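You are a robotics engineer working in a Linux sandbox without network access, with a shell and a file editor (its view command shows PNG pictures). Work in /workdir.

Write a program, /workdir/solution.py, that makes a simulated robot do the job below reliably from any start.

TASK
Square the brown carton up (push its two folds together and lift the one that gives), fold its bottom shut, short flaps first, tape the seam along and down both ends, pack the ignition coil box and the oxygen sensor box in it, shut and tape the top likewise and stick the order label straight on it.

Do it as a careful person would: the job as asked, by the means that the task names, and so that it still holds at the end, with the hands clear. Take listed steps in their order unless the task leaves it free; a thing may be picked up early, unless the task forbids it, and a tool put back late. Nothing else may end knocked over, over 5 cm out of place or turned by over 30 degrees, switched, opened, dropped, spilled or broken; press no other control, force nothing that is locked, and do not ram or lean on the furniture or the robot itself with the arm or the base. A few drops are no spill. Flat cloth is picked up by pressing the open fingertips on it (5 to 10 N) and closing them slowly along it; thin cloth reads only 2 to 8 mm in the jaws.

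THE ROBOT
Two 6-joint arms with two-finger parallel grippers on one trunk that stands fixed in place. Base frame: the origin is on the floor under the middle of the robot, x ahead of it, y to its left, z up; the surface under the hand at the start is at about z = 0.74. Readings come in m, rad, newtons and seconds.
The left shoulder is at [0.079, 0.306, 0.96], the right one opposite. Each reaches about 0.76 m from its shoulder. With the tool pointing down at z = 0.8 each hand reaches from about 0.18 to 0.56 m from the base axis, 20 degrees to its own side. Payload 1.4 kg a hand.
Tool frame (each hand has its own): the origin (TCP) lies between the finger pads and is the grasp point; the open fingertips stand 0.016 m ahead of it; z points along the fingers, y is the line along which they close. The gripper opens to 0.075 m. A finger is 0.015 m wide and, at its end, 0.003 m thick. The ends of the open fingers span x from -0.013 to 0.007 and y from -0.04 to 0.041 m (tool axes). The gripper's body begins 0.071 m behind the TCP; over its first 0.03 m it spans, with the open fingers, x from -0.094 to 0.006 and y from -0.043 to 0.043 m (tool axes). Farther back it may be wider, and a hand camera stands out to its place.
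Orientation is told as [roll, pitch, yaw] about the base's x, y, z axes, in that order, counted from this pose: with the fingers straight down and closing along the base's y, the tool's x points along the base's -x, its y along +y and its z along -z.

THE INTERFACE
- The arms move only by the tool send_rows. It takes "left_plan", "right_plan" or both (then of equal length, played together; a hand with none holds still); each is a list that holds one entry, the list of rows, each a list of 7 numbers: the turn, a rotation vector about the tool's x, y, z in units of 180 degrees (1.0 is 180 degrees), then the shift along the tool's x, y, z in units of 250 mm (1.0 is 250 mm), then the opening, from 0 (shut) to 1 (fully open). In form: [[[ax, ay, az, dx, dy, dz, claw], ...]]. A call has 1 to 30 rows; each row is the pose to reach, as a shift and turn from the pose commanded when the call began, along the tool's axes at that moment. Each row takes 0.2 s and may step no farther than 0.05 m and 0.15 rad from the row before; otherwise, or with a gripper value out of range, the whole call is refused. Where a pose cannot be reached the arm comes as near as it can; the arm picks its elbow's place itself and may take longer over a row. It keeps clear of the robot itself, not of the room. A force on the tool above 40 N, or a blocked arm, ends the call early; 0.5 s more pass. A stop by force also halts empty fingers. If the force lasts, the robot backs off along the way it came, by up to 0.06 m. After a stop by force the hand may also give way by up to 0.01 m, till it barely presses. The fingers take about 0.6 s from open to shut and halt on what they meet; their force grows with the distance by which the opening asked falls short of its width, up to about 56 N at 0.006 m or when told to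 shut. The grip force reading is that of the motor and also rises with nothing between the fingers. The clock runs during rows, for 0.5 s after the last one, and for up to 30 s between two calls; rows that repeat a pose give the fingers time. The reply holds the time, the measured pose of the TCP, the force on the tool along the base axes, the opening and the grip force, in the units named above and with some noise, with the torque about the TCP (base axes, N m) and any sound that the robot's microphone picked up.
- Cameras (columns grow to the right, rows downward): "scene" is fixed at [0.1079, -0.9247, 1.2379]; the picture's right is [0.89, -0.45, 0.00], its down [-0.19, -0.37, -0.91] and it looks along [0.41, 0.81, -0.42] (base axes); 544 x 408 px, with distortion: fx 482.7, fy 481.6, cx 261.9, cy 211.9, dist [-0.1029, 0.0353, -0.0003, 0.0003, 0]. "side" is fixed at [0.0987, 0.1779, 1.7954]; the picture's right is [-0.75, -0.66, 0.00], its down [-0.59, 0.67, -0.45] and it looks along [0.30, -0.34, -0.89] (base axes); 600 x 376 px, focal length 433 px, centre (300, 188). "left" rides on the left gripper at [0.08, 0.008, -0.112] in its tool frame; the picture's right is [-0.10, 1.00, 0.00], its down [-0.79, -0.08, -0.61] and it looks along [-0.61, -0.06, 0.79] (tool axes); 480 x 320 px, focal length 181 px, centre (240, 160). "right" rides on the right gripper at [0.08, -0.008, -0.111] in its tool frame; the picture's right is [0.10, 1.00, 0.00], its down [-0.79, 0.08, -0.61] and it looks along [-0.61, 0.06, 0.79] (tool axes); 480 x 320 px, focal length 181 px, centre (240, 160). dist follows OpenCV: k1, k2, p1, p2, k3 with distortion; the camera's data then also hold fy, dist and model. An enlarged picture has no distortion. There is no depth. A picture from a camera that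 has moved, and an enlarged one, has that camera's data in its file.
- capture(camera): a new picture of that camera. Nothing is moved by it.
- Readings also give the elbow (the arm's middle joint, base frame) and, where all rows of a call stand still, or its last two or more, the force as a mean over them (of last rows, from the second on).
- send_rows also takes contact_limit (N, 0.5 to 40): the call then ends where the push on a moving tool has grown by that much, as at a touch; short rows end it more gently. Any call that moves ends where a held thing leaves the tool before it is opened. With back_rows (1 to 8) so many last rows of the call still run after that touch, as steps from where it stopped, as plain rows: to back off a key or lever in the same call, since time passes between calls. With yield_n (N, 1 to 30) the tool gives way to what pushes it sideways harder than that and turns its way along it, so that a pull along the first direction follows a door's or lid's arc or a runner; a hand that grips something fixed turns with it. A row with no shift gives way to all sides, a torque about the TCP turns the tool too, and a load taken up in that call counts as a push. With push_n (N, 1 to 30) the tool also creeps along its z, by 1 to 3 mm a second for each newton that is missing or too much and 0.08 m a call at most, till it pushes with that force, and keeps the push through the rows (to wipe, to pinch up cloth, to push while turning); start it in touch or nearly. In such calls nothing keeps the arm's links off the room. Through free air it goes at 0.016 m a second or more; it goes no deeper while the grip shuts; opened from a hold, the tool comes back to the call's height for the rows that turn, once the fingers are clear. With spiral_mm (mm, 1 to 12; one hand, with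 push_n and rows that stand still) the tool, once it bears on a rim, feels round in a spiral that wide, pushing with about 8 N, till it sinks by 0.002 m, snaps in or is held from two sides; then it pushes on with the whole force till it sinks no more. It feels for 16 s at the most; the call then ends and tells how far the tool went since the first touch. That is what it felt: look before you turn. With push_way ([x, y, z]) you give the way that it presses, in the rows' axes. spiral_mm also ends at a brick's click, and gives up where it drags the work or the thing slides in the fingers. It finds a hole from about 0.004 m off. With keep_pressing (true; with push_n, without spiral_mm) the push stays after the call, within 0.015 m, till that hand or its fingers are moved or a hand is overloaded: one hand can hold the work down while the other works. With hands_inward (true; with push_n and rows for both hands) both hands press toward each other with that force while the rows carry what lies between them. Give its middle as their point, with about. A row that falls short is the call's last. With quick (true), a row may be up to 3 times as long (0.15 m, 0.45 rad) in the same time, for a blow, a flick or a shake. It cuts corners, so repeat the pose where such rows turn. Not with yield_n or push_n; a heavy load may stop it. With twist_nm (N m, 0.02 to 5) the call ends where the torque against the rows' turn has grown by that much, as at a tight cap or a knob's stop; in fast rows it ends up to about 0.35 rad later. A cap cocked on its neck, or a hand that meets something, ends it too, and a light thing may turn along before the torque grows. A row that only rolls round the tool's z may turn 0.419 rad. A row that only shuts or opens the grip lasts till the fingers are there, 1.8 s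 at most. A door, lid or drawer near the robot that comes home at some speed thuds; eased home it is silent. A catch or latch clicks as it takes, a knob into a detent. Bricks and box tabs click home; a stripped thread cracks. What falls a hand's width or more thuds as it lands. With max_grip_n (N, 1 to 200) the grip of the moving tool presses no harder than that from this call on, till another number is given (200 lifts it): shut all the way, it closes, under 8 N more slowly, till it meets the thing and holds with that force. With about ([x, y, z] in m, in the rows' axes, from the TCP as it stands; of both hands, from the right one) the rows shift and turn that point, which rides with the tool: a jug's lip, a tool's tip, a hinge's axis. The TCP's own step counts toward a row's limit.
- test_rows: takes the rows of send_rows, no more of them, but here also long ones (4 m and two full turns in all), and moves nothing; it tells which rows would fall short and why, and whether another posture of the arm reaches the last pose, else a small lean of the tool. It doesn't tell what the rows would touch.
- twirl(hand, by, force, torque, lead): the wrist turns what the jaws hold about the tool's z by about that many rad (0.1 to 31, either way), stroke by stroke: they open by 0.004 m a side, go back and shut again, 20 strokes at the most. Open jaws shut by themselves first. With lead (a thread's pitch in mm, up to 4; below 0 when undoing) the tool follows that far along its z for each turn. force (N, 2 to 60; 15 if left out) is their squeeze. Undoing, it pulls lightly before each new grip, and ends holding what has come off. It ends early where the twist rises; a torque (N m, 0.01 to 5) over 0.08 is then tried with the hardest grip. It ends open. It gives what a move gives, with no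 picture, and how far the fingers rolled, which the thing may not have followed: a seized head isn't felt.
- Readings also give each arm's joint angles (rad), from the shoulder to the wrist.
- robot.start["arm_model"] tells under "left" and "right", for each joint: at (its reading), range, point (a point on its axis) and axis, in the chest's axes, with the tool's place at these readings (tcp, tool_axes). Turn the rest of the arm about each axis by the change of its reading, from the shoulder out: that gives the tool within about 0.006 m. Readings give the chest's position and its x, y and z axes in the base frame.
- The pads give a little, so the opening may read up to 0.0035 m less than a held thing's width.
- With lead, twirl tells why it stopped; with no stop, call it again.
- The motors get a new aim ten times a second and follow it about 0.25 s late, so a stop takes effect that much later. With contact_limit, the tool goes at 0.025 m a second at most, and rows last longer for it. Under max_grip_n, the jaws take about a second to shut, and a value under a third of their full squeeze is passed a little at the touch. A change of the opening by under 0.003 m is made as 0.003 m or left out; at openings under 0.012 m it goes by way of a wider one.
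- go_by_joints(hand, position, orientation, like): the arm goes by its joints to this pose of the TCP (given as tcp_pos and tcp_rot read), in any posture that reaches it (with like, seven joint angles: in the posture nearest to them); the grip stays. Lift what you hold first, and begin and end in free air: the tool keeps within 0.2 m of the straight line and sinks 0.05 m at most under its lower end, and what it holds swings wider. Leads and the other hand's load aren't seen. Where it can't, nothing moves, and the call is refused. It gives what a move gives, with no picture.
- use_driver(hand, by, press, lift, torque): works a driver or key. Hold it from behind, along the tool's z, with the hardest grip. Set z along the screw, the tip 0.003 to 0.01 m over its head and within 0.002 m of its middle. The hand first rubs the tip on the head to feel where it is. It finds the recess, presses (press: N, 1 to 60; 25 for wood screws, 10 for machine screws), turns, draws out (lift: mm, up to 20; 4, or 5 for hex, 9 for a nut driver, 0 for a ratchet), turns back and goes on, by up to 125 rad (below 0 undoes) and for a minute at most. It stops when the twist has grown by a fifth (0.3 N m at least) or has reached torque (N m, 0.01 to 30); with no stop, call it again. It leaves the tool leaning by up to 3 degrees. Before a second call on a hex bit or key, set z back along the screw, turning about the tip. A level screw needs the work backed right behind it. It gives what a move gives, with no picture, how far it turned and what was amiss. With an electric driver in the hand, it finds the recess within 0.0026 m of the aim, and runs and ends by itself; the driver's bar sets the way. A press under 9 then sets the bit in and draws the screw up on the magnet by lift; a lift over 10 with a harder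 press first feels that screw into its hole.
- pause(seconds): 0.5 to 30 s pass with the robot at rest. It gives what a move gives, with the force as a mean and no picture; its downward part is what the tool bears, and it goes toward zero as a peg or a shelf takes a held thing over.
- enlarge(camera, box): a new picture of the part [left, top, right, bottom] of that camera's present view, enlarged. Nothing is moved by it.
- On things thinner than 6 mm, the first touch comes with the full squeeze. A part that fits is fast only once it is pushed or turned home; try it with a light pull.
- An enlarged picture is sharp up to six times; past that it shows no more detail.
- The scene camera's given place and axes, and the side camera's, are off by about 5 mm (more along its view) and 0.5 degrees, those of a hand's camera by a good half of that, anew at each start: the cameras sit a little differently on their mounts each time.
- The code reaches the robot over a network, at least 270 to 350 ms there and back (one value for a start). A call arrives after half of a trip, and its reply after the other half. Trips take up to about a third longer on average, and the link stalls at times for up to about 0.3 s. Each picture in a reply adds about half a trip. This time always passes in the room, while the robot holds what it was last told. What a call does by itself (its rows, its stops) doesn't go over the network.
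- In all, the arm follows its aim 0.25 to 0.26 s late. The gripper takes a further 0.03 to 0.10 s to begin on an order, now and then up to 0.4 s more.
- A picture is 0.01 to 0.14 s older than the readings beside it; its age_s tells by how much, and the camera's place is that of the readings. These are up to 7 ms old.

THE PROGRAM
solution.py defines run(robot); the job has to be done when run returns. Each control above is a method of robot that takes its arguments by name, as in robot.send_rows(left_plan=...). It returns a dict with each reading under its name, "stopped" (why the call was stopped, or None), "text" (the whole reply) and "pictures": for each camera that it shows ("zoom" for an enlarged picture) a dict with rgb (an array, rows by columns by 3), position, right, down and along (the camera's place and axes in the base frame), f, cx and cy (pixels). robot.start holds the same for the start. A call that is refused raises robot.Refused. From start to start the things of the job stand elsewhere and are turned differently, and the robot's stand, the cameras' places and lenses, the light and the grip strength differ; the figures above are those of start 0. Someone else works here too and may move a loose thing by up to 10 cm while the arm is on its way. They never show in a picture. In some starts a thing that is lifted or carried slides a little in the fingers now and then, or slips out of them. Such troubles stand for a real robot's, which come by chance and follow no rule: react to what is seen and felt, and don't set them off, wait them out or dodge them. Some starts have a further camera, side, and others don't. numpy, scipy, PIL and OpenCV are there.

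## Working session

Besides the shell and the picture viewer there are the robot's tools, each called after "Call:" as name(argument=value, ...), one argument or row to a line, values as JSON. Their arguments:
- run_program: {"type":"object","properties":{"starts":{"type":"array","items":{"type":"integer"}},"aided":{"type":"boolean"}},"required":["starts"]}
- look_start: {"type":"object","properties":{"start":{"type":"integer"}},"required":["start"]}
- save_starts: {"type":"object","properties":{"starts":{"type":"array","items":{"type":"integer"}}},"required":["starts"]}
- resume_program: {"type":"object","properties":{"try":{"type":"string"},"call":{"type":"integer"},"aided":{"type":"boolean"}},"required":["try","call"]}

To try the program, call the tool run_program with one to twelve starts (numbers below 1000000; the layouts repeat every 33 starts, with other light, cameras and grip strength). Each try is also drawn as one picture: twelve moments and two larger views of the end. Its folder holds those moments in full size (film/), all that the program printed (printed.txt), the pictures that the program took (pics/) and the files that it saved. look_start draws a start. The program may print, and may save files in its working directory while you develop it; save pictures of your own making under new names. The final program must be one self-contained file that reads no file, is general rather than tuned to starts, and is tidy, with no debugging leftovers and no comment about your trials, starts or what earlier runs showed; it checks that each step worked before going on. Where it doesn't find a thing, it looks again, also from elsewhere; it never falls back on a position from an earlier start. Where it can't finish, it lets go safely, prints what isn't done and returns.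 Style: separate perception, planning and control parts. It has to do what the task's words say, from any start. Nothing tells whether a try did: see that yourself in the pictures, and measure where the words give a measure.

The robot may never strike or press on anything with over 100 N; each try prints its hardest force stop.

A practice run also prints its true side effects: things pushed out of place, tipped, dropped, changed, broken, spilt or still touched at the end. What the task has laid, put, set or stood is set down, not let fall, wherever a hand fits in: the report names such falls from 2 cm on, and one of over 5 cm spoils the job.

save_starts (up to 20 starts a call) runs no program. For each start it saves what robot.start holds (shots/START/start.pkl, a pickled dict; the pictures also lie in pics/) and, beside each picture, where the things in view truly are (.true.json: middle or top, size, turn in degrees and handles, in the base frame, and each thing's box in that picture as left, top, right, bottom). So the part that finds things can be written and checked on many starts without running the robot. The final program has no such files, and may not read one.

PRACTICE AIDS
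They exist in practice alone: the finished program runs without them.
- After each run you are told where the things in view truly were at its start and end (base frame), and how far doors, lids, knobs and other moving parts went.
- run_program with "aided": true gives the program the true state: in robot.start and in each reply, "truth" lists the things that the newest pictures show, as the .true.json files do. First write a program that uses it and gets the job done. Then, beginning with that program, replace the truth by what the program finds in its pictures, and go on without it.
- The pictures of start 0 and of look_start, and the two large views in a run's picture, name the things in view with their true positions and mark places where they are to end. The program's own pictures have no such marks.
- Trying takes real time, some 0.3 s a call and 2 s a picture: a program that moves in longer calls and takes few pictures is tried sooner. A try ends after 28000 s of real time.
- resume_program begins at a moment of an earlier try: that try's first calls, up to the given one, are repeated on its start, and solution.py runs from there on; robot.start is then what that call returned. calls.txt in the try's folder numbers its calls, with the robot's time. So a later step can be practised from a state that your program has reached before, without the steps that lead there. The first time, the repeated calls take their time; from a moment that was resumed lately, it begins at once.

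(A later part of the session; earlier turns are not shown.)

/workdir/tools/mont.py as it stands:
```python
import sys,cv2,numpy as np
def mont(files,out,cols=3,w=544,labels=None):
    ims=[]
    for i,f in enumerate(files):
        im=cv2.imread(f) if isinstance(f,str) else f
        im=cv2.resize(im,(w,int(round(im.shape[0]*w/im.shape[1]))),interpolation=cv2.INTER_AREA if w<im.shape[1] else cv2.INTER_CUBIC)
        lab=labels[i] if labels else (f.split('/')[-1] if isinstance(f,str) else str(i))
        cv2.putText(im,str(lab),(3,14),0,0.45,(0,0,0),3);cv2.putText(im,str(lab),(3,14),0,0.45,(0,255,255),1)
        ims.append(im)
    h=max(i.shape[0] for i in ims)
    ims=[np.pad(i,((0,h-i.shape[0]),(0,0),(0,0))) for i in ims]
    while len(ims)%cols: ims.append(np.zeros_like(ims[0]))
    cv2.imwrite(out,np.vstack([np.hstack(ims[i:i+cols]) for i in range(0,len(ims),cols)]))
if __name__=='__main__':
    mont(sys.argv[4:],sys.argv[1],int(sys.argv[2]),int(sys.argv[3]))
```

```bash
cd /workdir && ls . src exp tools runs && cat src/a_geom.py src/c_control.py
```

```text
.:
__pycache__
exp
pics
runs
shots
solution.py
src
start0
tools
view

exp:
dev.py
e1.py
e2.py
e3.py

runs:
003_start0
004_start6
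005_start6
006_start6
007_start6
008_start5
009_start5
010_start5
011_start5
012_start5
013_start5
014_start5

src:
a_geom.py
c_control.py

tools:
build.sh
dry.py
last.sh
lay.py
mont.py
util.py
import math
import numpy as np
import cv2
from scipy.spatial.transform import Rotation
from scipy.optimize import least_squares

DOWN = np.diag([-1.0, 1.0, -1.0])
X, Y, Z = np.eye(3)
rad = math.radians


def vec(*a):
    return np.array(a, float)


def unit(v):
    v = np.asarray(v, float)
    return v / np.linalg.norm(v)


def rot(axis, angle):
    return Rotation.from_rotvec(unit(axis) * angle).as_matrix()


def rotvec(R):
    return Rotation.from_matrix(R).as_rotvec()


def from_rotvec(v):
    return Rotation.from_rotvec(v).as_matrix()


def wrap(a, period=2 * math.pi):
    return (a + period / 2) % period - period / 2


def pose(R, p):
    T = np.eye(4)
    T[:3, :3] = R
    T[:3, 3] = p
    return T


def inv(T):
    return pose(T[:3, :3].T, -T[:3, :3].T @ T[:3, 3])


def apply(T, P):
    return np.asarray(P, float) @ T[:3, :3].T + T[:3, 3]


def shifted(T, d):
    return pose(T[:3, :3], T[:3, 3] + np.asarray(d, float))


def blend(A, B, s):
    R = A[:3, :3] @ from_rotvec(s * rotvec(A[:3, :3].T @ B[:3, :3]))
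    return pose(R, A[:3, 3] * (1 - s) + B[:3, 3] * s)


def gap(A, B):
    return (np.linalg.norm(A[:3, 3] - B[:3, 3]),
            np.linalg.norm(rotvec(A[:3, :3].T @ B[:3, :3])))


def tool_axes(z, x_hint):
    """Tool orientation with the fingers along z and the camera's side towards x_hint."""
    z = unit(z)
    x = unit(np.asarray(x_hint, float) - z * np.dot(x_hint, z))
    return np.column_stack([x, np.cross(z, x), z])


def from_rpy(rpy):
    return Rotation.from_euler('xyz', rpy).as_matrix() @ DOWN


def to_rpy(R):
    return Rotation.from_matrix(R @ DOWN.T).as_euler('xyz')


class Kinematics:
    """Closed-form kinematics of one arm; its measures come from the robot's own arm model."""
    USED = [0, 1, 3, 4, 5, 6]

    def __init__(self, model, chest):
        at = np.array(model['at'])[self.USED]
        point = np.array(model['point'])[self.USED] + chest
        self.range = np.array(model['range'])[self.USED]
        self.mirror = float(np.sign(model['axis'][0][2]))
        self.base = vec(point[0][0], point[0][1], point[1][2])
        self.offset = np.linalg.norm((point[1] - point[0])[:2])
        self.upper = np.linalg.norm(point[2] - point[1])
        self.fore = np.linalg.norm(point[3] - point[2])
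        plane = rot(Z, self.mirror * at[0])
        fore = plane.T @ (point[3] - point[2])
        self.fore_angle = math.atan2(fore[0], fore[2]) - at[1] - at[2]
        pitch = at[1] + at[2] + at[3]
        link = plane @ vec(math.sin(pitch), 0, math.cos(pitch))
        self.link = float(np.dot(point[4] - point[3], link))
        centre = point[3] + link * self.link
        self.tool = np.array(model['tool_axes']) @ (np.array(model['tcp']) + chest - centre)

    def chain(self, q):
        """Shoulder, elbow, wrist and wrist centre, and the tool's pose."""
        plane = rot(Z, self.mirror * q[0])
        points = [self.base + plane[:, 0] * self.offset]
        pitch = q[1] + q[2] + q[3]
        for length, a in ((self.upper, q[1]), (self.fore, q[1] + q[2] + self.fore_angle), (self.link, pitch)):
            points.append(points[-1] + length * plane @ vec(math.sin(a), 0, math.cos(a)))
        R = (plane @ rot(Y, pitch - math.pi) @ rot(X, -self.mirror * (q[4] - math.pi / 2))
             @ DOWN @ rot(Z, self.mirror * q[5]))
        return points, pose(R, points[-1] + R @ self.tool)

    def fk(self, q):
        return self.chain(q)[1]

    def ik(self, T):
        """Joint angles for a tool pose, and their least distance from a limit (below 0: out of reach)."""
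        R = T[:3, :3]
        w = T[:3, 3] - R @ self.tool - self.base
        yaw = math.atan2(w[1], w[0])
        c, s = math.cos(yaw), math.sin(yaw)
        M = np.array([[c, s, 0], [-s, c, 0], [0, 0, 1]]) @ R
        zx, zy, zz = M[:, 2]
        bend = math.asin(max(-1, min(1, zy)))
        pitch = math.atan2(zx, zz) % (2 * math.pi)
        x0 = vec(math.cos(pitch), 0, -math.sin(pitch))
        roll = math.atan2(-np.dot(x0, M[:, 1]), np.dot(x0, M[:, 0]))
        r = math.hypot(w[0], w[1]) - self.offset - self.link * math.sin(pitch)
        h = w[2] - self.link * math.cos(pitch)
        d = math.hypot(r, h)
        cosine = (d * d - self.upper ** 2 - self.fore ** 2) / (2 * self.upper * self.fore)
        elbow = math.acos(max(-1, min(1, cosine)))
        shoulder = math.atan2(r, h) - math.atan2(self.fore * math.sin(elbow), self.upper + self.fore * math.cos(elbow))
        q = vec(self.mirror * yaw, shoulder, elbow - self.fore_angle, 0, math.pi / 2 - self.mirror * bend, self.mirror * roll)
        q[3] = wrap(pitch - q[1] - q[2])
        margin = min(np.min(q - self.range[:, 0]), np.min(self.range[:, 1] - q))
        if cosine > 0.95:
            margin = min(margin, 5 * (0.99 - cosine))
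        return q, float(margin)

    def jacobian(self, q):
        """Rows: the TCP's shift and turn for a small turn of each joint."""
        points, T = self.chain(q)
        plane = rot(Z, self.mirror * q[0])
        bend_axis = -self.mirror * plane @ rot(Y, q[1] + q[2] + q[3] - math.pi) @ X
        axes = [self.mirror * Z, plane[:, 1], plane[:, 1], plane[:, 1], bend_axis, self.mirror * T[:3, 2]]
        pivots = [self.base, *points, points[3]]
        return np.array([np.r_[np.cross(a, T[:3, 3] - p), a] for a, p in zip(axes, pivots)]).T

    STIFFNESS = vec(80, 80, 80, 10, 10, 10)

    def loaded(self, T, force, at=None):
        """The pose to command so that the soft arm stands at T while it pushes with this force at a point."""
        q = self.ik(T)[0]
        lever = np.zeros(3) if at is None else np.asarray(at) - T[:3, 3]
        torque = self.jacobian(q).T @ np.r_[force, np.cross(lever, force)]
        return self.fk(q + torque / self.STIFFNESS)
class Hand:
    """What is known of one arm: its last order and its last readings."""

    def __init__(self, side, start):
        self.side = side
        self.kin = Kinematics(start['arm_model'][side], vec(*start['chest position']))
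        self.read(start)
        self.cmd = self.pose.copy()
        self.claw = min(1.0, self.width / 0.075)

    def read(self, reply):
        s = self.side
        if s + '_tcp_pos' not in reply:
            return
        self.pose = pose(from_rpy(reply[s + '_tcp_rot']), reply[s + '_tcp_pos'])
        self.q = np.array(reply[s + '_joint angles'])[Kinematics.USED]
        self.force = np.array(reply[s + '_ft_force'])
        self.width = reply[s + '_gripper_width']
        self.squeeze = reply[s + '_finger_force']


class Rig:
    """Turns poses into rows and keeps the hands' state."""

    def __init__(self, robot):
        self.robot = robot
        self.left, self.right = Hand('left', robot.start), Hand('right', robot.start)
        self.reply = robot.start

    def take(self, reply):
        self.reply = reply
        self.left.read(reply)
        self.right.read(reply)
        return reply

    def play(self, plans, **options):
        """plans: {hand: [(pose, claw), ...]}, one entry a row."""
        count = max(len(p) for p in plans.values())
        for first in range(0, count, 30):
            args, last = {}, {}
            for hand, plan in plans.items():
                plan = (plan + [plan[-1]] * count)[first:min(first + 30, count)]
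                back = inv(hand.cmd)
                rows = []
                for T, claw in plan:
                    if hand.kin.ik(T)[1] < 0:
                        raise RuntimeError('%s hand cannot reach %s %s' % (hand.side, T[:3, 3], hand.kin.ik(T)))
                    D = back @ T
                    rows.append([float(v) for v in (*(rotvec(D[:3, :3]) / math.pi), *(D[:3, 3] / 0.25), claw)])
                args[hand.side + '_plan'] = [rows]
                last[hand] = plan[-1]
            reply = self.take(self.robot.send_rows(**args, **options))
            for hand, (T, claw) in last.items():
                hand.cmd, hand.claw = (hand.pose.copy() if reply['stopped'] else T.copy()), claw
            if reply['stopped']:
                break
        return reply

    def move(self, goals, step=0.03, turn=0.12, settle=0, **options):
        """goals: {hand: [pose, ...]}; the hands pass their way points together."""
        plans = {h: [] for h in goals}
        now = {h: h.cmd for h in goals}
        for i in range(max(len(g) for g in goals.values())):
            nxt = {h: g[min(i, len(g) - 1)] for h, g in goals.items()}
            n = max(1, *(math.ceil(max(d / step, a / turn) - 1e-6) for d, a in (gap(now[h], nxt[h]) for h in goals)))
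            for h in goals:
                plans[h] += [(blend(now[h], nxt[h], k / n), h.claw) for k in range(1, n + 1)]
            now = nxt
        for h in goals:
            plans[h] += [plans[h][-1]] * settle
        return self.play(plans, **options)

    def grip(self, claws, rows=4, **options):
        return self.play({h: [(h.cmd, c)] * rows for h, c in claws.items()}, **options)
```

```bash
cd /workdir && cat exp/dev.py exp/e3.py && cat tools/dry.py tools/last.sh tools/build.sh tools/util.py
```

```text
import os, time, pickle, json
np.set_printoptions(precision=4, suppress=True, linewidth=200)
_log = open('log.txt', 'w')
def log(*a):
    print(*a, file=_log, flush=True)
_n = [0]
def keep(p, tag):
    _n[0] += 1
    name = 'v%03d_%s' % (_n[0], tag)
    cv2.imwrite(name + '.png', p['rgb'][:, :, ::-1])
    json.dump({k: (v.tolist() if hasattr(v, 'tolist') else v) for k, v in p.items() if k != 'rgb'}, open(name + '.json', 'w'))
    return p
def show(rig, tag='', hands='lr'):
    for h in (rig.left, rig.right):
        if h.side[0] in hands:
            log(tag, h.side[0], 'p', np.round(h.pose[:3,3],3), 'err', np.round(1000*(h.pose[:3,3]-h.cmd[:3,3])), 'rot', np.round(np.degrees(rotvec(h.pose[:3,:3]@h.cmd[:3,:3].T)),1), 'F', h.force, 'w', h.width, 'm %.2f'%h.kin.ik(h.cmd)[1], (rig.reply['stopped'] or '')[:90])
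_fixed = {}
def zoom(robot, cam, P, size, tag='z'):
    if cam in ('left','right'):
        p = robot.capture(camera=cam)['pictures'][cam]
    else:
        if cam not in _fixed:
            _fixed[cam] = robot.start['pictures'][cam] if cam in robot.start.get('pictures',{}) else robot.capture(camera=cam)['pictures'][cam]
        p = _fixed[cam]
    d = np.asarray(P) - p['position']; z = d @ p['along']
    u = p['f']*(d@p['right'])/z + p['cx']; v = p['f']*(d@p['down'])/z + p['cy']; r = p['f']*size/2/z
    H, W = p['rgb'].shape[:2]
    box = [int(max(0,u-r*W/H)), int(max(0,v-r)), int(min(W,u+r*W/H)), int(min(H,v+r))]
    r = robot.enlarge(camera=cam, box=box)
    note_truth(r)
    return keep(r['pictures']['zoom'], tag)
TRUTH = {}
def note_truth(r):
    t = r.get('truth')
    if t is None: return
    TRUTH['_now'] = []
    for x in (t['things'] if isinstance(t, dict) else t):
        TRUTH[x['name']] = x; TRUTH['_now'].append(x['name'])
def angles(r=None, tag=''):
    if r is not None: note_truth(r)
    s = ''
    for n in sorted(TRUTH.get('_now', [])):
        x = TRUTH[n]
        if 'now' in x: s += ' %s=%.0f' % (''.join(w[0] for w in n.split()[2:]), x['now'])
        elif n == 'brown carton': s += ' C=%s yaw %.0f tilt %s' % (x['centre'], x['yaw'], x['tilt'])
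    log(tag, '   T:', s)
def save_state(rig, name, **kw):
    pickle.dump(dict(hands={h.side: dict(h.__dict__) | {'kin': h.kin.__dict__} for h in (rig.left, rig.right)}, kw=kw), open(name + '.pkl', 'wb'))
    log('STATE', name, 'time', rig.reply.get('time_s'))
def load_state(robot, path):
    d = pickle.load(open('/workdir/runs/' + path + '.pkl', 'rb'))
    rig = Rig.__new__(Rig); rig.robot = robot; rig.reply = robot.start
    for side, hd in d['hands'].items():
        h = Hand.__new__(Hand); h.__dict__.update(hd); h.kin = Kinematics.__new__(Kinematics); h.kin.__dict__.update(hd['kin']); setattr(rig, side, h)
    return rig, d['kw']
def tip_pose(R, tip, at=(-0.003, 0, 0.016)):
    return pose(R, np.asarray(tip) - R @ np.asarray(at))
def carton_from_truth():
    a, b = TRUTH['brown carton left wall'], TRUTH['brown carton inside']
    R = rot(Z, rad(b['yaw']))
    return pose(R, vec(*(np.array(a['centre']) + R @ vec(0.030, 0, 0))[:2], 0.74))
_rec = open('rec.pkl', 'wb')
_play = Rig.play
def _play2(self, plans, **o):
    r = _play(self, plans, **o)
    pickle.dump(dict(cmd={h.side: h.cmd for h in (self.left, self.right)}, moved=[h.side for h in plans], r={k: v for k, v in r.items() if k not in ('pictures', 'text')}), _rec); _rec.flush()
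    return r
Rig.play = _play2
def brief(r=None):
    if r is not None: note_truth(r)
    s = ''
    for n in sorted(TRUTH.get('_now', [])):
        x = TRUTH[n]
        if 'now' in x and (abs(x['now']) > 0.5 and n not in ('brown carton back wall','brown carton right wall')): s += ' %s=%.0f' % (''.join(w[0] for w in n.split()[2:]), x['now'])
        elif n == 'brown carton': s += ' C=%s y%.0f t%s' % (x['centre'], x['yaw'], x['tilt'])
    return s
def angles(r=None, tag=''): log(tag, '   T:', brief(r))
def show(rig, tag='', hands='lr'):
    s = str(tag)
    for h in (rig.left, rig.right):
        if h.side[0] in hands:
            s += ' | %s %s e%s F%s' % (h.side[0], np.round(h.pose[:3,3]*1000).astype(int).tolist(), np.round(1000*(h.pose[:3,3]-h.cmd[:3,3])).astype(int).tolist(), np.round(h.force).astype(int).tolist())
    log(s.replace(', ', ' '), brief(rig.reply).replace(', ', ' '), (rig.reply['stopped'] or '')[:70])
_play3 = Rig.play
def _play4(self, plans, **o):
    r = _play3(self, plans, **o)
    extra = [l for l in r['text'].split('\n') if not l.startswith(('left_','right_','chest','time_s','left joints','right joints','stopped in row','truth'))]
    if extra: log('   TEXT', str(extra)[:400])
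    return r
Rig.play = _play4
def run(robot):
    rig,kw = load_state(robot,'013_start5/up'); L, R = rig.left, rig.right
    zoom(robot,'side',(0.42,-0.2,0.75),0.4)
    def cur():
        t=TRUTH['brown carton']; return pose(rot(Z,rad(t['yaw'])),(*t['centre'][:2],0.74))
    C=cur(); ex,ey = C[:3,0],C[:3,1]
    def at(x,y,z): return apply(C,(x,y,z))
    o=tool_axes(unit(ey*0.6+ex*0.5-Z*0.75),ex*-0.5-ey)
    D=inv(L.cmd)@tip_pose(L.cmd[:3,:3],at(-0.14,-0.15,0.06))
    log(robot.test_rows(left_plan=[[[0,0,0,*map(float,D[:3,3]/0.25),0]]])['text'])
    o=tool_axes(unit(ex*1.0+ey*0.35-Z*0.45),-ey)
    rig.move({L:[tip_pose(L.cmd[:3,:3],at(-0.115,0,0.04)),tip_pose(o,at(-0.12,-0.03,0.06)),tip_pose(o,at(-0.125,-0.11,0.075))]}); show(rig,'at')
    C=cur(); ex,ey = C[:3,0],C[:3,1]
    th=rad(TRUTH['brown carton left wall']['now']); x0=-0.107+0.075*math.cos(th)
    def arc(a,r=0.06): return at(x0+r*math.sin(rad(a)),-0.051-r*math.cos(rad(a)),0.075)
    def ori(a): return tool_axes(unit(rot(Z,rad(max(0,a)*0.4))@(ex+ey*0.35)-Z*0.45),-ey+0.5*ex*max(0,a)/90)
    for top in (30,60,90,125):
        rig.move({L:[tip_pose(ori(a),arc(a)) for a in range(-10,top+1,10)]},step=0.012); show(rig,'fold%d'%top)
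        zoom(robot,'scene',at(0.0,-0.05,0.07),0.3)
        rig.move({L:[tip_pose(ori(a),arc(a)) for a in range(top,-21,-15)]},step=0.012); show(rig,'rest')
        zoom(robot,'side',at(0.0,-0.05,0.07),0.4); angles()
"""dry run of solution.py on a purely kinematic stand-in: dry.py START [state.pkl]"""
import sys,os,runpy,copy,traceback
sys.path.insert(0,'/workdir/tools')
from util import *
os.makedirs('/tmp/dry',exist_ok=True); os.chdir('/tmp/dry')
G=runpy.run_path('/workdir/solution.py')
class Mock:
    class Refused(Exception): pass
    def __init__(s,n,state=None):
        s.start=start(n); s.start['truth']=list(truth(n).values()); s.t=0; s.calls=0
        s.kin={h:G['Kinematics'](s.start['arm_model'][h],np.array(s.start['chest position'])) for h in('left','right')}
        s.T={h:G['pose'](G['from_rpy'](s.start[h+'_tcp_rot']),s.start[h+'_tcp_pos']) for h in s.kin}; s.w={h:0.075 for h in s.kin}
        if state:
            d=pickle.load(open('/workdir/runs/'+state+'.pkl','rb'))
            for h in s.kin: s.T[h]=d['hands'][h]['cmd'].copy(); s.w[h]=d['hands'][h]['width']
    def rep(s,stopped=None):
        r=dict(s.start); r['stopped']=stopped; r['time_s']=s.t; s.calls+=1
        for h,T in s.T.items():
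            q=s.kin[h].ik(T)[0]
            r[h+'_tcp_pos']=T[:3,3].tolist(); r[h+'_tcp_rot']=G['to_rpy'](T[:3,:3]).tolist(); r[h+'_joint angles']=[q[0],q[1],0,*q[2:]]; r[h+'_gripper_width']=s.w[h]
        return r
    def send_rows(s,**k):
        for h in s.kin:
            if h+'_plan' in k:
                rows=k[h+'_plan'][0]; T0=s.T[h]; assert len(rows)<=30
                for r in rows:
                    T=T0@G['pose'](G['from_rotvec'](np.array(r[:3])*np.pi),np.array(r[3:6])*.25)
                    d,a=G['gap'](T,s.T[h]); assert d<=0.05 and a<=0.15,(d,a); assert 0<=r[6]<=1
                    if 'contact_limit' in k and G['apply'](T,(0,0,0.016))[2]<0.739: return s.rep('touch')
                    s.T[h]=T; s.w[h]=r[6]*0.075
        s.t+=0.2*len(rows)+0.9
        return s.rep()
    def test_rows(s,**k): return s.rep()
    def pause(s,seconds): s.t+=seconds; return s.rep()
    def capture(s,camera): return s.rep()
    def enlarge(s,camera,box):
        r=s.rep(); r['pictures']={'zoom':s.start['pictures'][camera]}; return r
m=Mock(int(sys.argv[1]),sys.argv[2] if len(sys.argv)>2 else None)
try: G['run'](m); print('dry ok',m.calls,'calls',round(m.t),'s')
except Exception as e:
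    tb=traceback.extract_tb(e.__traceback__); print('DRY FAIL',repr(e)); print('\n'.join(f'  {t.lineno} {t.line[:150]}' for t in tb[1:4]))
#!/bin/bash
# usage: last.sh cols width [glob]
cd /workdir; d=$(ls -d runs/* | tail -1); echo $d; cat $d/log.txt; python3 tools/mont.py view/a.png ${1:-4} ${2:-420} $d/${3:-v*}.png
#!/bin/bash
cd /workdir; cat src/*.py exp/dev.py exp/$1.py > solution.py; python3 -m py_compile solution.py
import json,glob,pickle,numpy as np,cv2,sys
sys.path.insert(0,'/workdir/tools')
from mont import mont
def loadpic(f):
    p=json.load(open(f[:-4]+'.json'))
    for k in('position','right','down','along'): p[k]=np.array(p[k])
    p['rgb']=cv2.imread(f)[:,:,::-1].copy()
    return p
def proj(p,P):
    d=np.asarray(P,float)-p['position']
    z=d@p['along']; x=d@p['right']/z; y=d@p['down']/z
    if 'dist' in p:
        k1,k2,p1,p2,k3=p['dist']; r=x*x+y*y; g=1+k1*r+k2*r*r+k3*r**3
        x,y=x*g+2*p1*x*y+p2*(r+2*x*x),y*g+p1*(r+2*y*y)+2*p2*x*y
    u=np.stack([p['f']*x+p['cx']-0.5,p.get('fy',p['f'])*y+p['cy']-0.5],-1)
    u[z<=0.01]=-1e4
    return u
def ortho(p,z=0.74,x0=0.0,x1=1.0,y0=-0.8,y1=0.6,res=0.003):
    xs=np.arange(x1,x0,-res); ys=np.arange(y1,y0,-res)
    X,Y=np.meshgrid(xs,ys,indexing='ij')
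    u=proj(p,np.stack([X,Y,np.full_like(X,z)],-1)).astype(np.float32)
    return cv2.remap(p['rgb'][:,:,::-1],u[...,0],u[...,1],cv2.INTER_LINEAR)
def truth(s):
    T={}
    for f in glob.glob(f'/workdir/shots/{s}/pics/*.true.json'):
        for t in json.load(open(f))['things']: T[t['name']]=t
    return T
def start(s): return pickle.load(open(f'/workdir/shots/{s}/start.pkl','rb'))
def recs(run):
    out=[]; f=open(f'/workdir/runs/{run}/rec.pkl','rb')
    while True:
        try: out.append(pickle.load(f))
        except EOFError: return out
```

```bash
cd /workdir && ls runs/014_start5 runs/013_start5; cat runs/014_start5/log.txt; ls start0/pics; cat shots/5/pics/000_scene.true.json | head -c 5000
```

```text
runs/013_start5:
calls.txt
film
film.png
log.txt
pics
printed.txt
rec.pkl
solution.py
up.pkl
v001_z.json
v001_z.png
v002_z.json
v002_z.png
v003_z.json
v003_z.png
v004_z.json
v004_z.png
v005_z.json
v005_z.png

runs/014_start5:
calls.txt
film
film.png
log.txt
pics
pinned.pkl
printed.txt
rec.pkl
solution.py
v001_z.json
v001_z.png
v002_z.json
v002_z.png
v003_z.json
v003_z.png
v004_z.json
v004_z.png
v005_z.json
v005_z.png
v006_z.json
v006_z.png
v007_z.json
v007_z.png
v008_z.json
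v008_z.png
v009_z.json
v009_z.png
rest95 | l [414 -7 758] e[7 3 7] F[0 1 2] | r [423 -354 797] e[-2 2 1] F[-1 1 2]  C=[0.416 -0.122 0.743] y-88 t1 lw=41 
    T:  C=[0.416, -0.123, 0.743] y-88 t1 lw=41
again | l [414 -7 757] e[7 3 6] F[0 1 1] | r [418 -241 878] e[2 -8 -4] F[1 -3 0]  C=[0.417 -0.124 0.746] y-88 t1 lw=90 
    T:  C=[0.417, -0.124, 0.746] y-88 t1 ltf=1 lw=90
rest95 long | l [414 -8 757] e[7 3 6] F[0 0 2] | r [422 -354 798] e[-2 1 2] F[-2 0 1]  C=[0.416 -0.124 0.743] y-88 t0 ltf=1 lw=41 
again | l [413 -8 757] e[7 3 6] F[0 1 1] | r [418 -244 879] e[2 -7 -3] F[2 -2 1]  C=[0.416 -0.125 0.747] y-88 t2 ltf=1 lw=88 
pin | l [267 21 803] e[-12 112 95] F[1 0 -1] | r [418 -244 879] e[2 -6 -3] F[2 -2 -1]  C=[0.419 -0.101 0.748] y-90 t3 ltf=1 lw=74 
STATE pinned time 107.9
over | l [266 22 803] e[-12 113 95] F[1 1 -2] | r [425 -177 876] e[14 -14 3] F[1 -4 1]  C=[0.43 -0.057 0.745] y-91 t2 lbf=8 ltf=1 lw=86 
rest | l [266 22 802] e[-12 113 95] F[0 0 0] | r [422 -334 839] e[-1 2 1] F[0 1 1]  C=[0.429 -0.057 0.742] y-90 t0 lbf=2 ltf=1 lw=41 
over | l [266 22 802] e[-12 113 95] F[2 0 0] | r [414 -129 846] e[5 -3 4] F[-1 -1 3]  C=[0.429 -0.051 0.742] y-89 t0 lbf=2 ltf=1 lw=32 
rest | l [266 22 802] e[-12 113 95] F[1 -1 -1] | r [421 -336 841] e[-3 0 2] F[-2 1 0]  C=[0.429 -0.051 0.742] y-89 t0 lbf=1 ltf=1 lw=31 
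over | l [266 22 802] e[-12 113 95] F[1 -1 -2] | r [412 -108 817] e[4 -1 6] F[-1 0 1]  C=[0.43 -0.048 0.742] y-89 t0 lbf=1 ltf=1 lw=20 
rest | l [266 22 802] e[-12 113 95] F[1 1 0] | r [422 -328 848] e[-1 1 0] F[-1 0 0]  C=[0.429 -0.048 0.742] y-89 t0 lbf=1 ltf=1 lw=21 
000_left.json
000_left.png
000_right.json
000_right.png
000_scene.json
000_scene.png
000_side.json
000_side.png
{"time_s": 0.0, "things": [{"name": "brown carton", "centre": [0.418, -0.184, 0.742], "size": [0.21, 0.101, 0.004], "yaw": -85.0, "tilt": 0, "foot_top_z": [0.74, 0.743]}, {"name": "ignition coil box", "centre": [0.298, 0.121, 0.762], "size": [0.15, 0.052, 0.045], "yaw": -90.0, "tilt": 0, "foot_top_z": [0.74, 0.785]}, {"name": "brown carton inside", "top": [0.374, -0.188, 0.818], "size": [0.198, 0.138], "yaw": -85.0}, {"name": "oxygen sensor box", "centre": [0.505, 0.049, 0.76], "size": [0.11, 0.045, 0.04], "yaw": -115.0, "tilt": 0, "foot_top_z": [0.74, 0.78], "box": [257, 196, 284, 229]}, {"name": "order label", "centre": [0.619, 0.161, 0.815], "size": [0.064, 0.1, 0.0], "yaw": -76.0, "tilt": 0, "foot_top_z": [0.814, 0.816], "box": [257, 165, 295, 178]}, {"name": "brown carton left bottom flap", "centre": [0.331, -0.161, 0.748], "handles": [[0.304, -0.187, 0.749]], "moves": "turns", "axis": [0.08, -1.0, 0.03], "pivot": [0.369, -0.158, 0.748], "now": 0.0, "shut_open": [90.0, 0.0], "box": [232, 252, 308, 293]}, {"name": "brown carton front bottom flap", "centre": [0.33, -0.191, 0.742], "handles": [[0.297, -0.16, 0.742]], "moves": "turns", "axis": [-0.08, 1.0, 0.0], "pivot": [0.368, -0.188, 0.742], "now": 0.0, "shut_open": [90.0, 0.0], "box": [230, 267, 306, 312]}, {"name": "brown carton left wall", "centre": [0.416, -0.154, 0.748], "moves": "turns", "axis": [-1.0, -0.08, 0.0], "pivot": [0.422, -0.229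, 0.749], "now": 2.0, "shut_open": [90.0, 0.0], "box": [257, 239, 339, 277]}, {"name": "brown carton back bottom flap", "centre": [0.342, -0.341, 0.751], "handles": [[0.315, -0.377, 0.751]], "moves": "turns", "axis": [0.08, -1.0, 0.0], "pivot": [0.38, -0.338, 0.751], "now": 0.0, "shut_open": [90.0, 0.0], "box": [281, 278, 401, 350]}, {"name": "brown carton left top flap", "centre": [0.501, -0.147, 0.748], "handles": [[0.53, -0.145, 0.748]], "moves": "turns", "axis": [-0.08, 1.0, -0.03], "pivot": [0.462, -0.15, 0.748], "now": 0.0, "shut_open": [90.0, 0.0], "box": [289, 229, 359, 260]}, {"name": "brown carton front top flap", "centre": [0.507, -0.177, 0.742], "handles": [[0.537, -0.175, 0.742]], "moves": "turns", "axis": [0.08, -1.0, 0.0], "pivot": [0.469, -0.18, 0.742], "now": 0.0, "shut_open": [90.0, 0.0]}, {"name": "brown carton back wall", "centre": [0.43, -0.334, 0.751], "moves": "turns", "axis": [-1.0, -0.08, 0.0], "pivot": [0.439, -0.438, 0.749], "now": 178.0, "shut_open": [90.0, 0.0], "box": [307, 260, 433, 330]}, {"name": "brown carton right bottom flap", "centre": [0.348, -0.37, 0.744], "handles": [[0.317, -0.349, 0.744]], "moves": "turns", "axis": [-0.08, 1.0, -0.03], "pivot": [0.386, -0.367, 0.744], "now": -0.0, "shut_open": [90.0, 0.0], "box": [307, 310, 401, 351]}, {"name": "brown carton right wall", "centre": [0.433, -0.364, 0.744], "moves": "turns", "axis": [-1.0, -0.08, 0.0], "pivot": [0.427, -0.289, 0.743], "now": 2.0, "shut_open": [90.0, 0.0], "box": [400, 305, 430, 330]}, {"name": "brown carton back top flap", "centre": [0.519, -0.326, 0.751], "handles": [[0.549, -0.324, 0.751]], "moves": "turns", "axis": [-0.08, 1.0, 0.0], "pivot": [0.481, -0.329, 0.751], "now": 0.0, "shut_open": [90.0, 0.0], "box": [341, 248, 450, 303]}, {"name": "brown carton right top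 flap", "centre": [0.518, -0.357, 0.744], "handles": [[0.547, -0.354, 0.744]], "moves": "turns", "axis": [0.08, -1.0, 0.03], "pivot": [0.48, -0.36, 0.744], "now": -0.0, "shut_open": [90.0, 0.0], "box": [431, 289, 447, 303]}]}
```

Call:
resume_program(
  try="013_start5",
  call=42,
  aided=true,
)

```text
start 5: the program crashed; ended at 69 s after 4 calls; force stops 0; side effects: wj carton left is still touched; wj carton right is still touched; picture: runs/015_start5/film.png
truly, at the start (base frame, m): brown carton middle [0.418, -0.184, 0.742], turned -85.0 degrees; ignition coil box middle [0.298, 0.121, 0.762], turned -90.0 degrees; brown carton inside top [0.374, -0.188, 0.818], turned -85.0 degrees; oxygen sensor box middle [0.505, 0.049, 0.76], turned -115.0 degrees; order label middle [0.619, 0.161, 0.815], turned -76.0 degrees; brown carton left bottom flap middle [0.331, -0.161, 0.748], turned to 0.0 degrees (shut 90.0, open 0.0); brown carton front bottom flap middle [0.33, -0.191, 0.742], turned to 0.0 degrees (shut 90.0, open 0.0); brown carton left wall middle [0.416, -0.154, 0.748], turned to 2.0 degrees (shut 90.0, open 0.0); brown carton back bottom flap middle [0.342, -0.341, 0.751], turned to 0.0 degrees (shut 90.0, open 0.0); brown carton left top flap middle [0.501, -0.147, 0.748], turned to 0.0 degrees (shut 90.0, open 0.0); brown carton front top flap middle [0.507, -0.177, 0.742], turned to 0.0 degrees (shut 90.0, open 0.0); brown carton back wall middle [0.43, -0.334, 0.751], turned to 178.0 degrees (shut 90.0, open 0.0); brown carton right bottom flap middle [0.348, -0.37, 0.744], turned to -0.0 degrees (shut 90.0, open 0.0); brown carton right wall middle [0.433, -0.364, 0.744], turned to 2.0 degrees (shut 90.0, open 0.0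); brown carton back top flap middle [0.519, -0.326, 0.751], turned to 0.0 degrees (shut 90.0, open 0.0); brown carton right top flap middle [0.518, -0.357, 0.744], turned to -0.0 degrees (shut 90.0, open 0.0)
truly, at the end (base frame, m): brown carton middle [0.356, -0.085, 0.775], turned -70.0 degrees; ignition coil box middle [0.298, 0.121, 0.762], turned -90.0 degrees; brown carton inside top [0.327, -0.115, 0.854], turned -70.0 degrees; oxygen sensor box middle [0.5, 0.074, 0.76], turned -130.0 degrees; order label middle [0.619, 0.161, 0.815], turned -76.0 degrees; brown carton right wall middle [0.406, -0.204, 0.824], turned to 83.7 degrees (shut 90.0, open 0.0); brown carton left wall middle [0.336, -0.008, 0.872], turned to 83.7 degrees (shut 90.0, open 0.0); brown carton left bottom flap middle [0.257, -0.038, 0.88], turned to 0.0 degrees (shut 90.0, open 0.0); brown carton right bottom flap middle [0.327, -0.234, 0.832], turned to -0.0 degrees (shut 90.0, open 0.0); brown carton right top flap middle [0.485, -0.174, 0.816], turned to -0.0 degrees (shut 90.0, open 0.0); brown carton back wall middle [0.386, -0.127, 0.92], turned to 96.3 degrees (shut 90.0, open 0.0); brown carton left top flap middle [0.415, 0.022, 0.864], turned to 0.4 degrees (shut 90.0, open 0.0); brown carton front bottom flap middle [0.273, -0.117, 0.784], turned to 0.3 degrees (shut 90.0, open 0.0); brown carton back bottom flap middle [0.303, -0.158, 0.928], turned to 0.0 degrees (shut 90.0, open 0.0); brown carton back top flap middle [0.469, -0.095, 0.912], turned to 0.0 degrees (shut 90.0, open 0.0); brown carton front top flap middle [0.439, -0.054, 0.768], turned to 0.2 degrees (shut 90.0, open 0.0)
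truly, parts that move: brown carton left bottom flap turns from 90 (shut) to 0 (open) degrees: 0 at the start, 0 to 0 on the way, 0 at the end; brown carton front bottom flap turns from 90 (shut) to 0 (open) degrees: 0 at the start, 0 to 0.3 on the way, 0.3 at the end; brown carton left wall turns from 90 (shut) to 0 (open) degrees: 2 at the start, 2 to 94.7 on the way, 83.7 at the end; brown carton back bottom flap turns from 90 (shut) to 0 (open) degrees: 0 at the start, 0 to 0 on the way, 0 at the end; brown carton left top flap turns from 90 (shut) to 0 (open) degrees: 0 at the start, 0 to 0.4 on the way, 0.4 at the end; brown carton front top flap turns from 90 (shut) to 0 (open) degrees: 0 at the start, 0 to 0.2 on the way, 0.2 at the end; brown carton back wall turns from 90 (shut) to 0 (open) degrees: 178 at the start, 85.3 to 178 on the way, 96.3 at the end; brown carton right bottom flap turns from 90 (shut) to 0 (open) degrees: -0 at the start, -0 to -0 on the way, -0 at the end
Traceback (most recent call last):
  File "solution.py", line 340, in run
    rig.move({L:[tip_pose(ori(a),arc(a)) for a in range(-10,top+1,10)]},step=0.012); show(rig,'fold%d'%top)
    ~~~~~~~~^^^^^^^^^^^^^^^^^^^^^^^^^^^^^^^^^^^^^^^^^^^^^^^^^^^^^^^^^^^^^^^^^^^^^^^
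  File "solution.py", line 229, in move
    return self.play(plans, **options)
           ~~~~~~~~~^^^^^^^^^^^^^^^^^^
  File "solution.py", line 318, in _play4
    r = _play3(self, plans, **o)
  File "solution.py", line 297, in _play2
    r = _play(self, plans, **o)
  File "solution.py", line 205, in play
    raise RuntimeError('%s hand cannot reach %s %s' % (hand.side, T[:3, 3], hand.kin.ik(T)))
RuntimeError: left hand cannot reach [0.249  0.0012 0.8209] (array([ 0.7725,  0.645 ,  2.8812, -1.5404,  1.323 ,  1.3272]), -0.004487460327287307)
```

```bash
cd /workdir && tools/last.sh 4 380; cat runs/015_start5/calls.txt | tail -5
```

```text
runs/015_start5
left hand would fall short: row 1 (row 1: the arm would meet the robot's body; short by 0.007 m and 0.0 rad; no clear posture reaches the last pose from here; it does with the tool turned by [-0.175, 0.105, -0.157] rad about the base axes)
   TEXT ["left hand out of reach, approached as far as the arm can: row 9 (row 9: the arm would meet the robot's body; short by 0.008 m and 0.0 rad)"]
at | l [298 18 809] e[3 5 -12] F[1 1 -2] | r [417 -230 885] e[3 -9 -2] F[2 -1 1]  C=[0.356 -0.085 0.775] y-70 t14 lw=84 
42 64.7 s enlarge
43 65.3 s capture
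44 65.8 s enlarge
45 66.5 s test_rows
46 69.2 s send_rows
```

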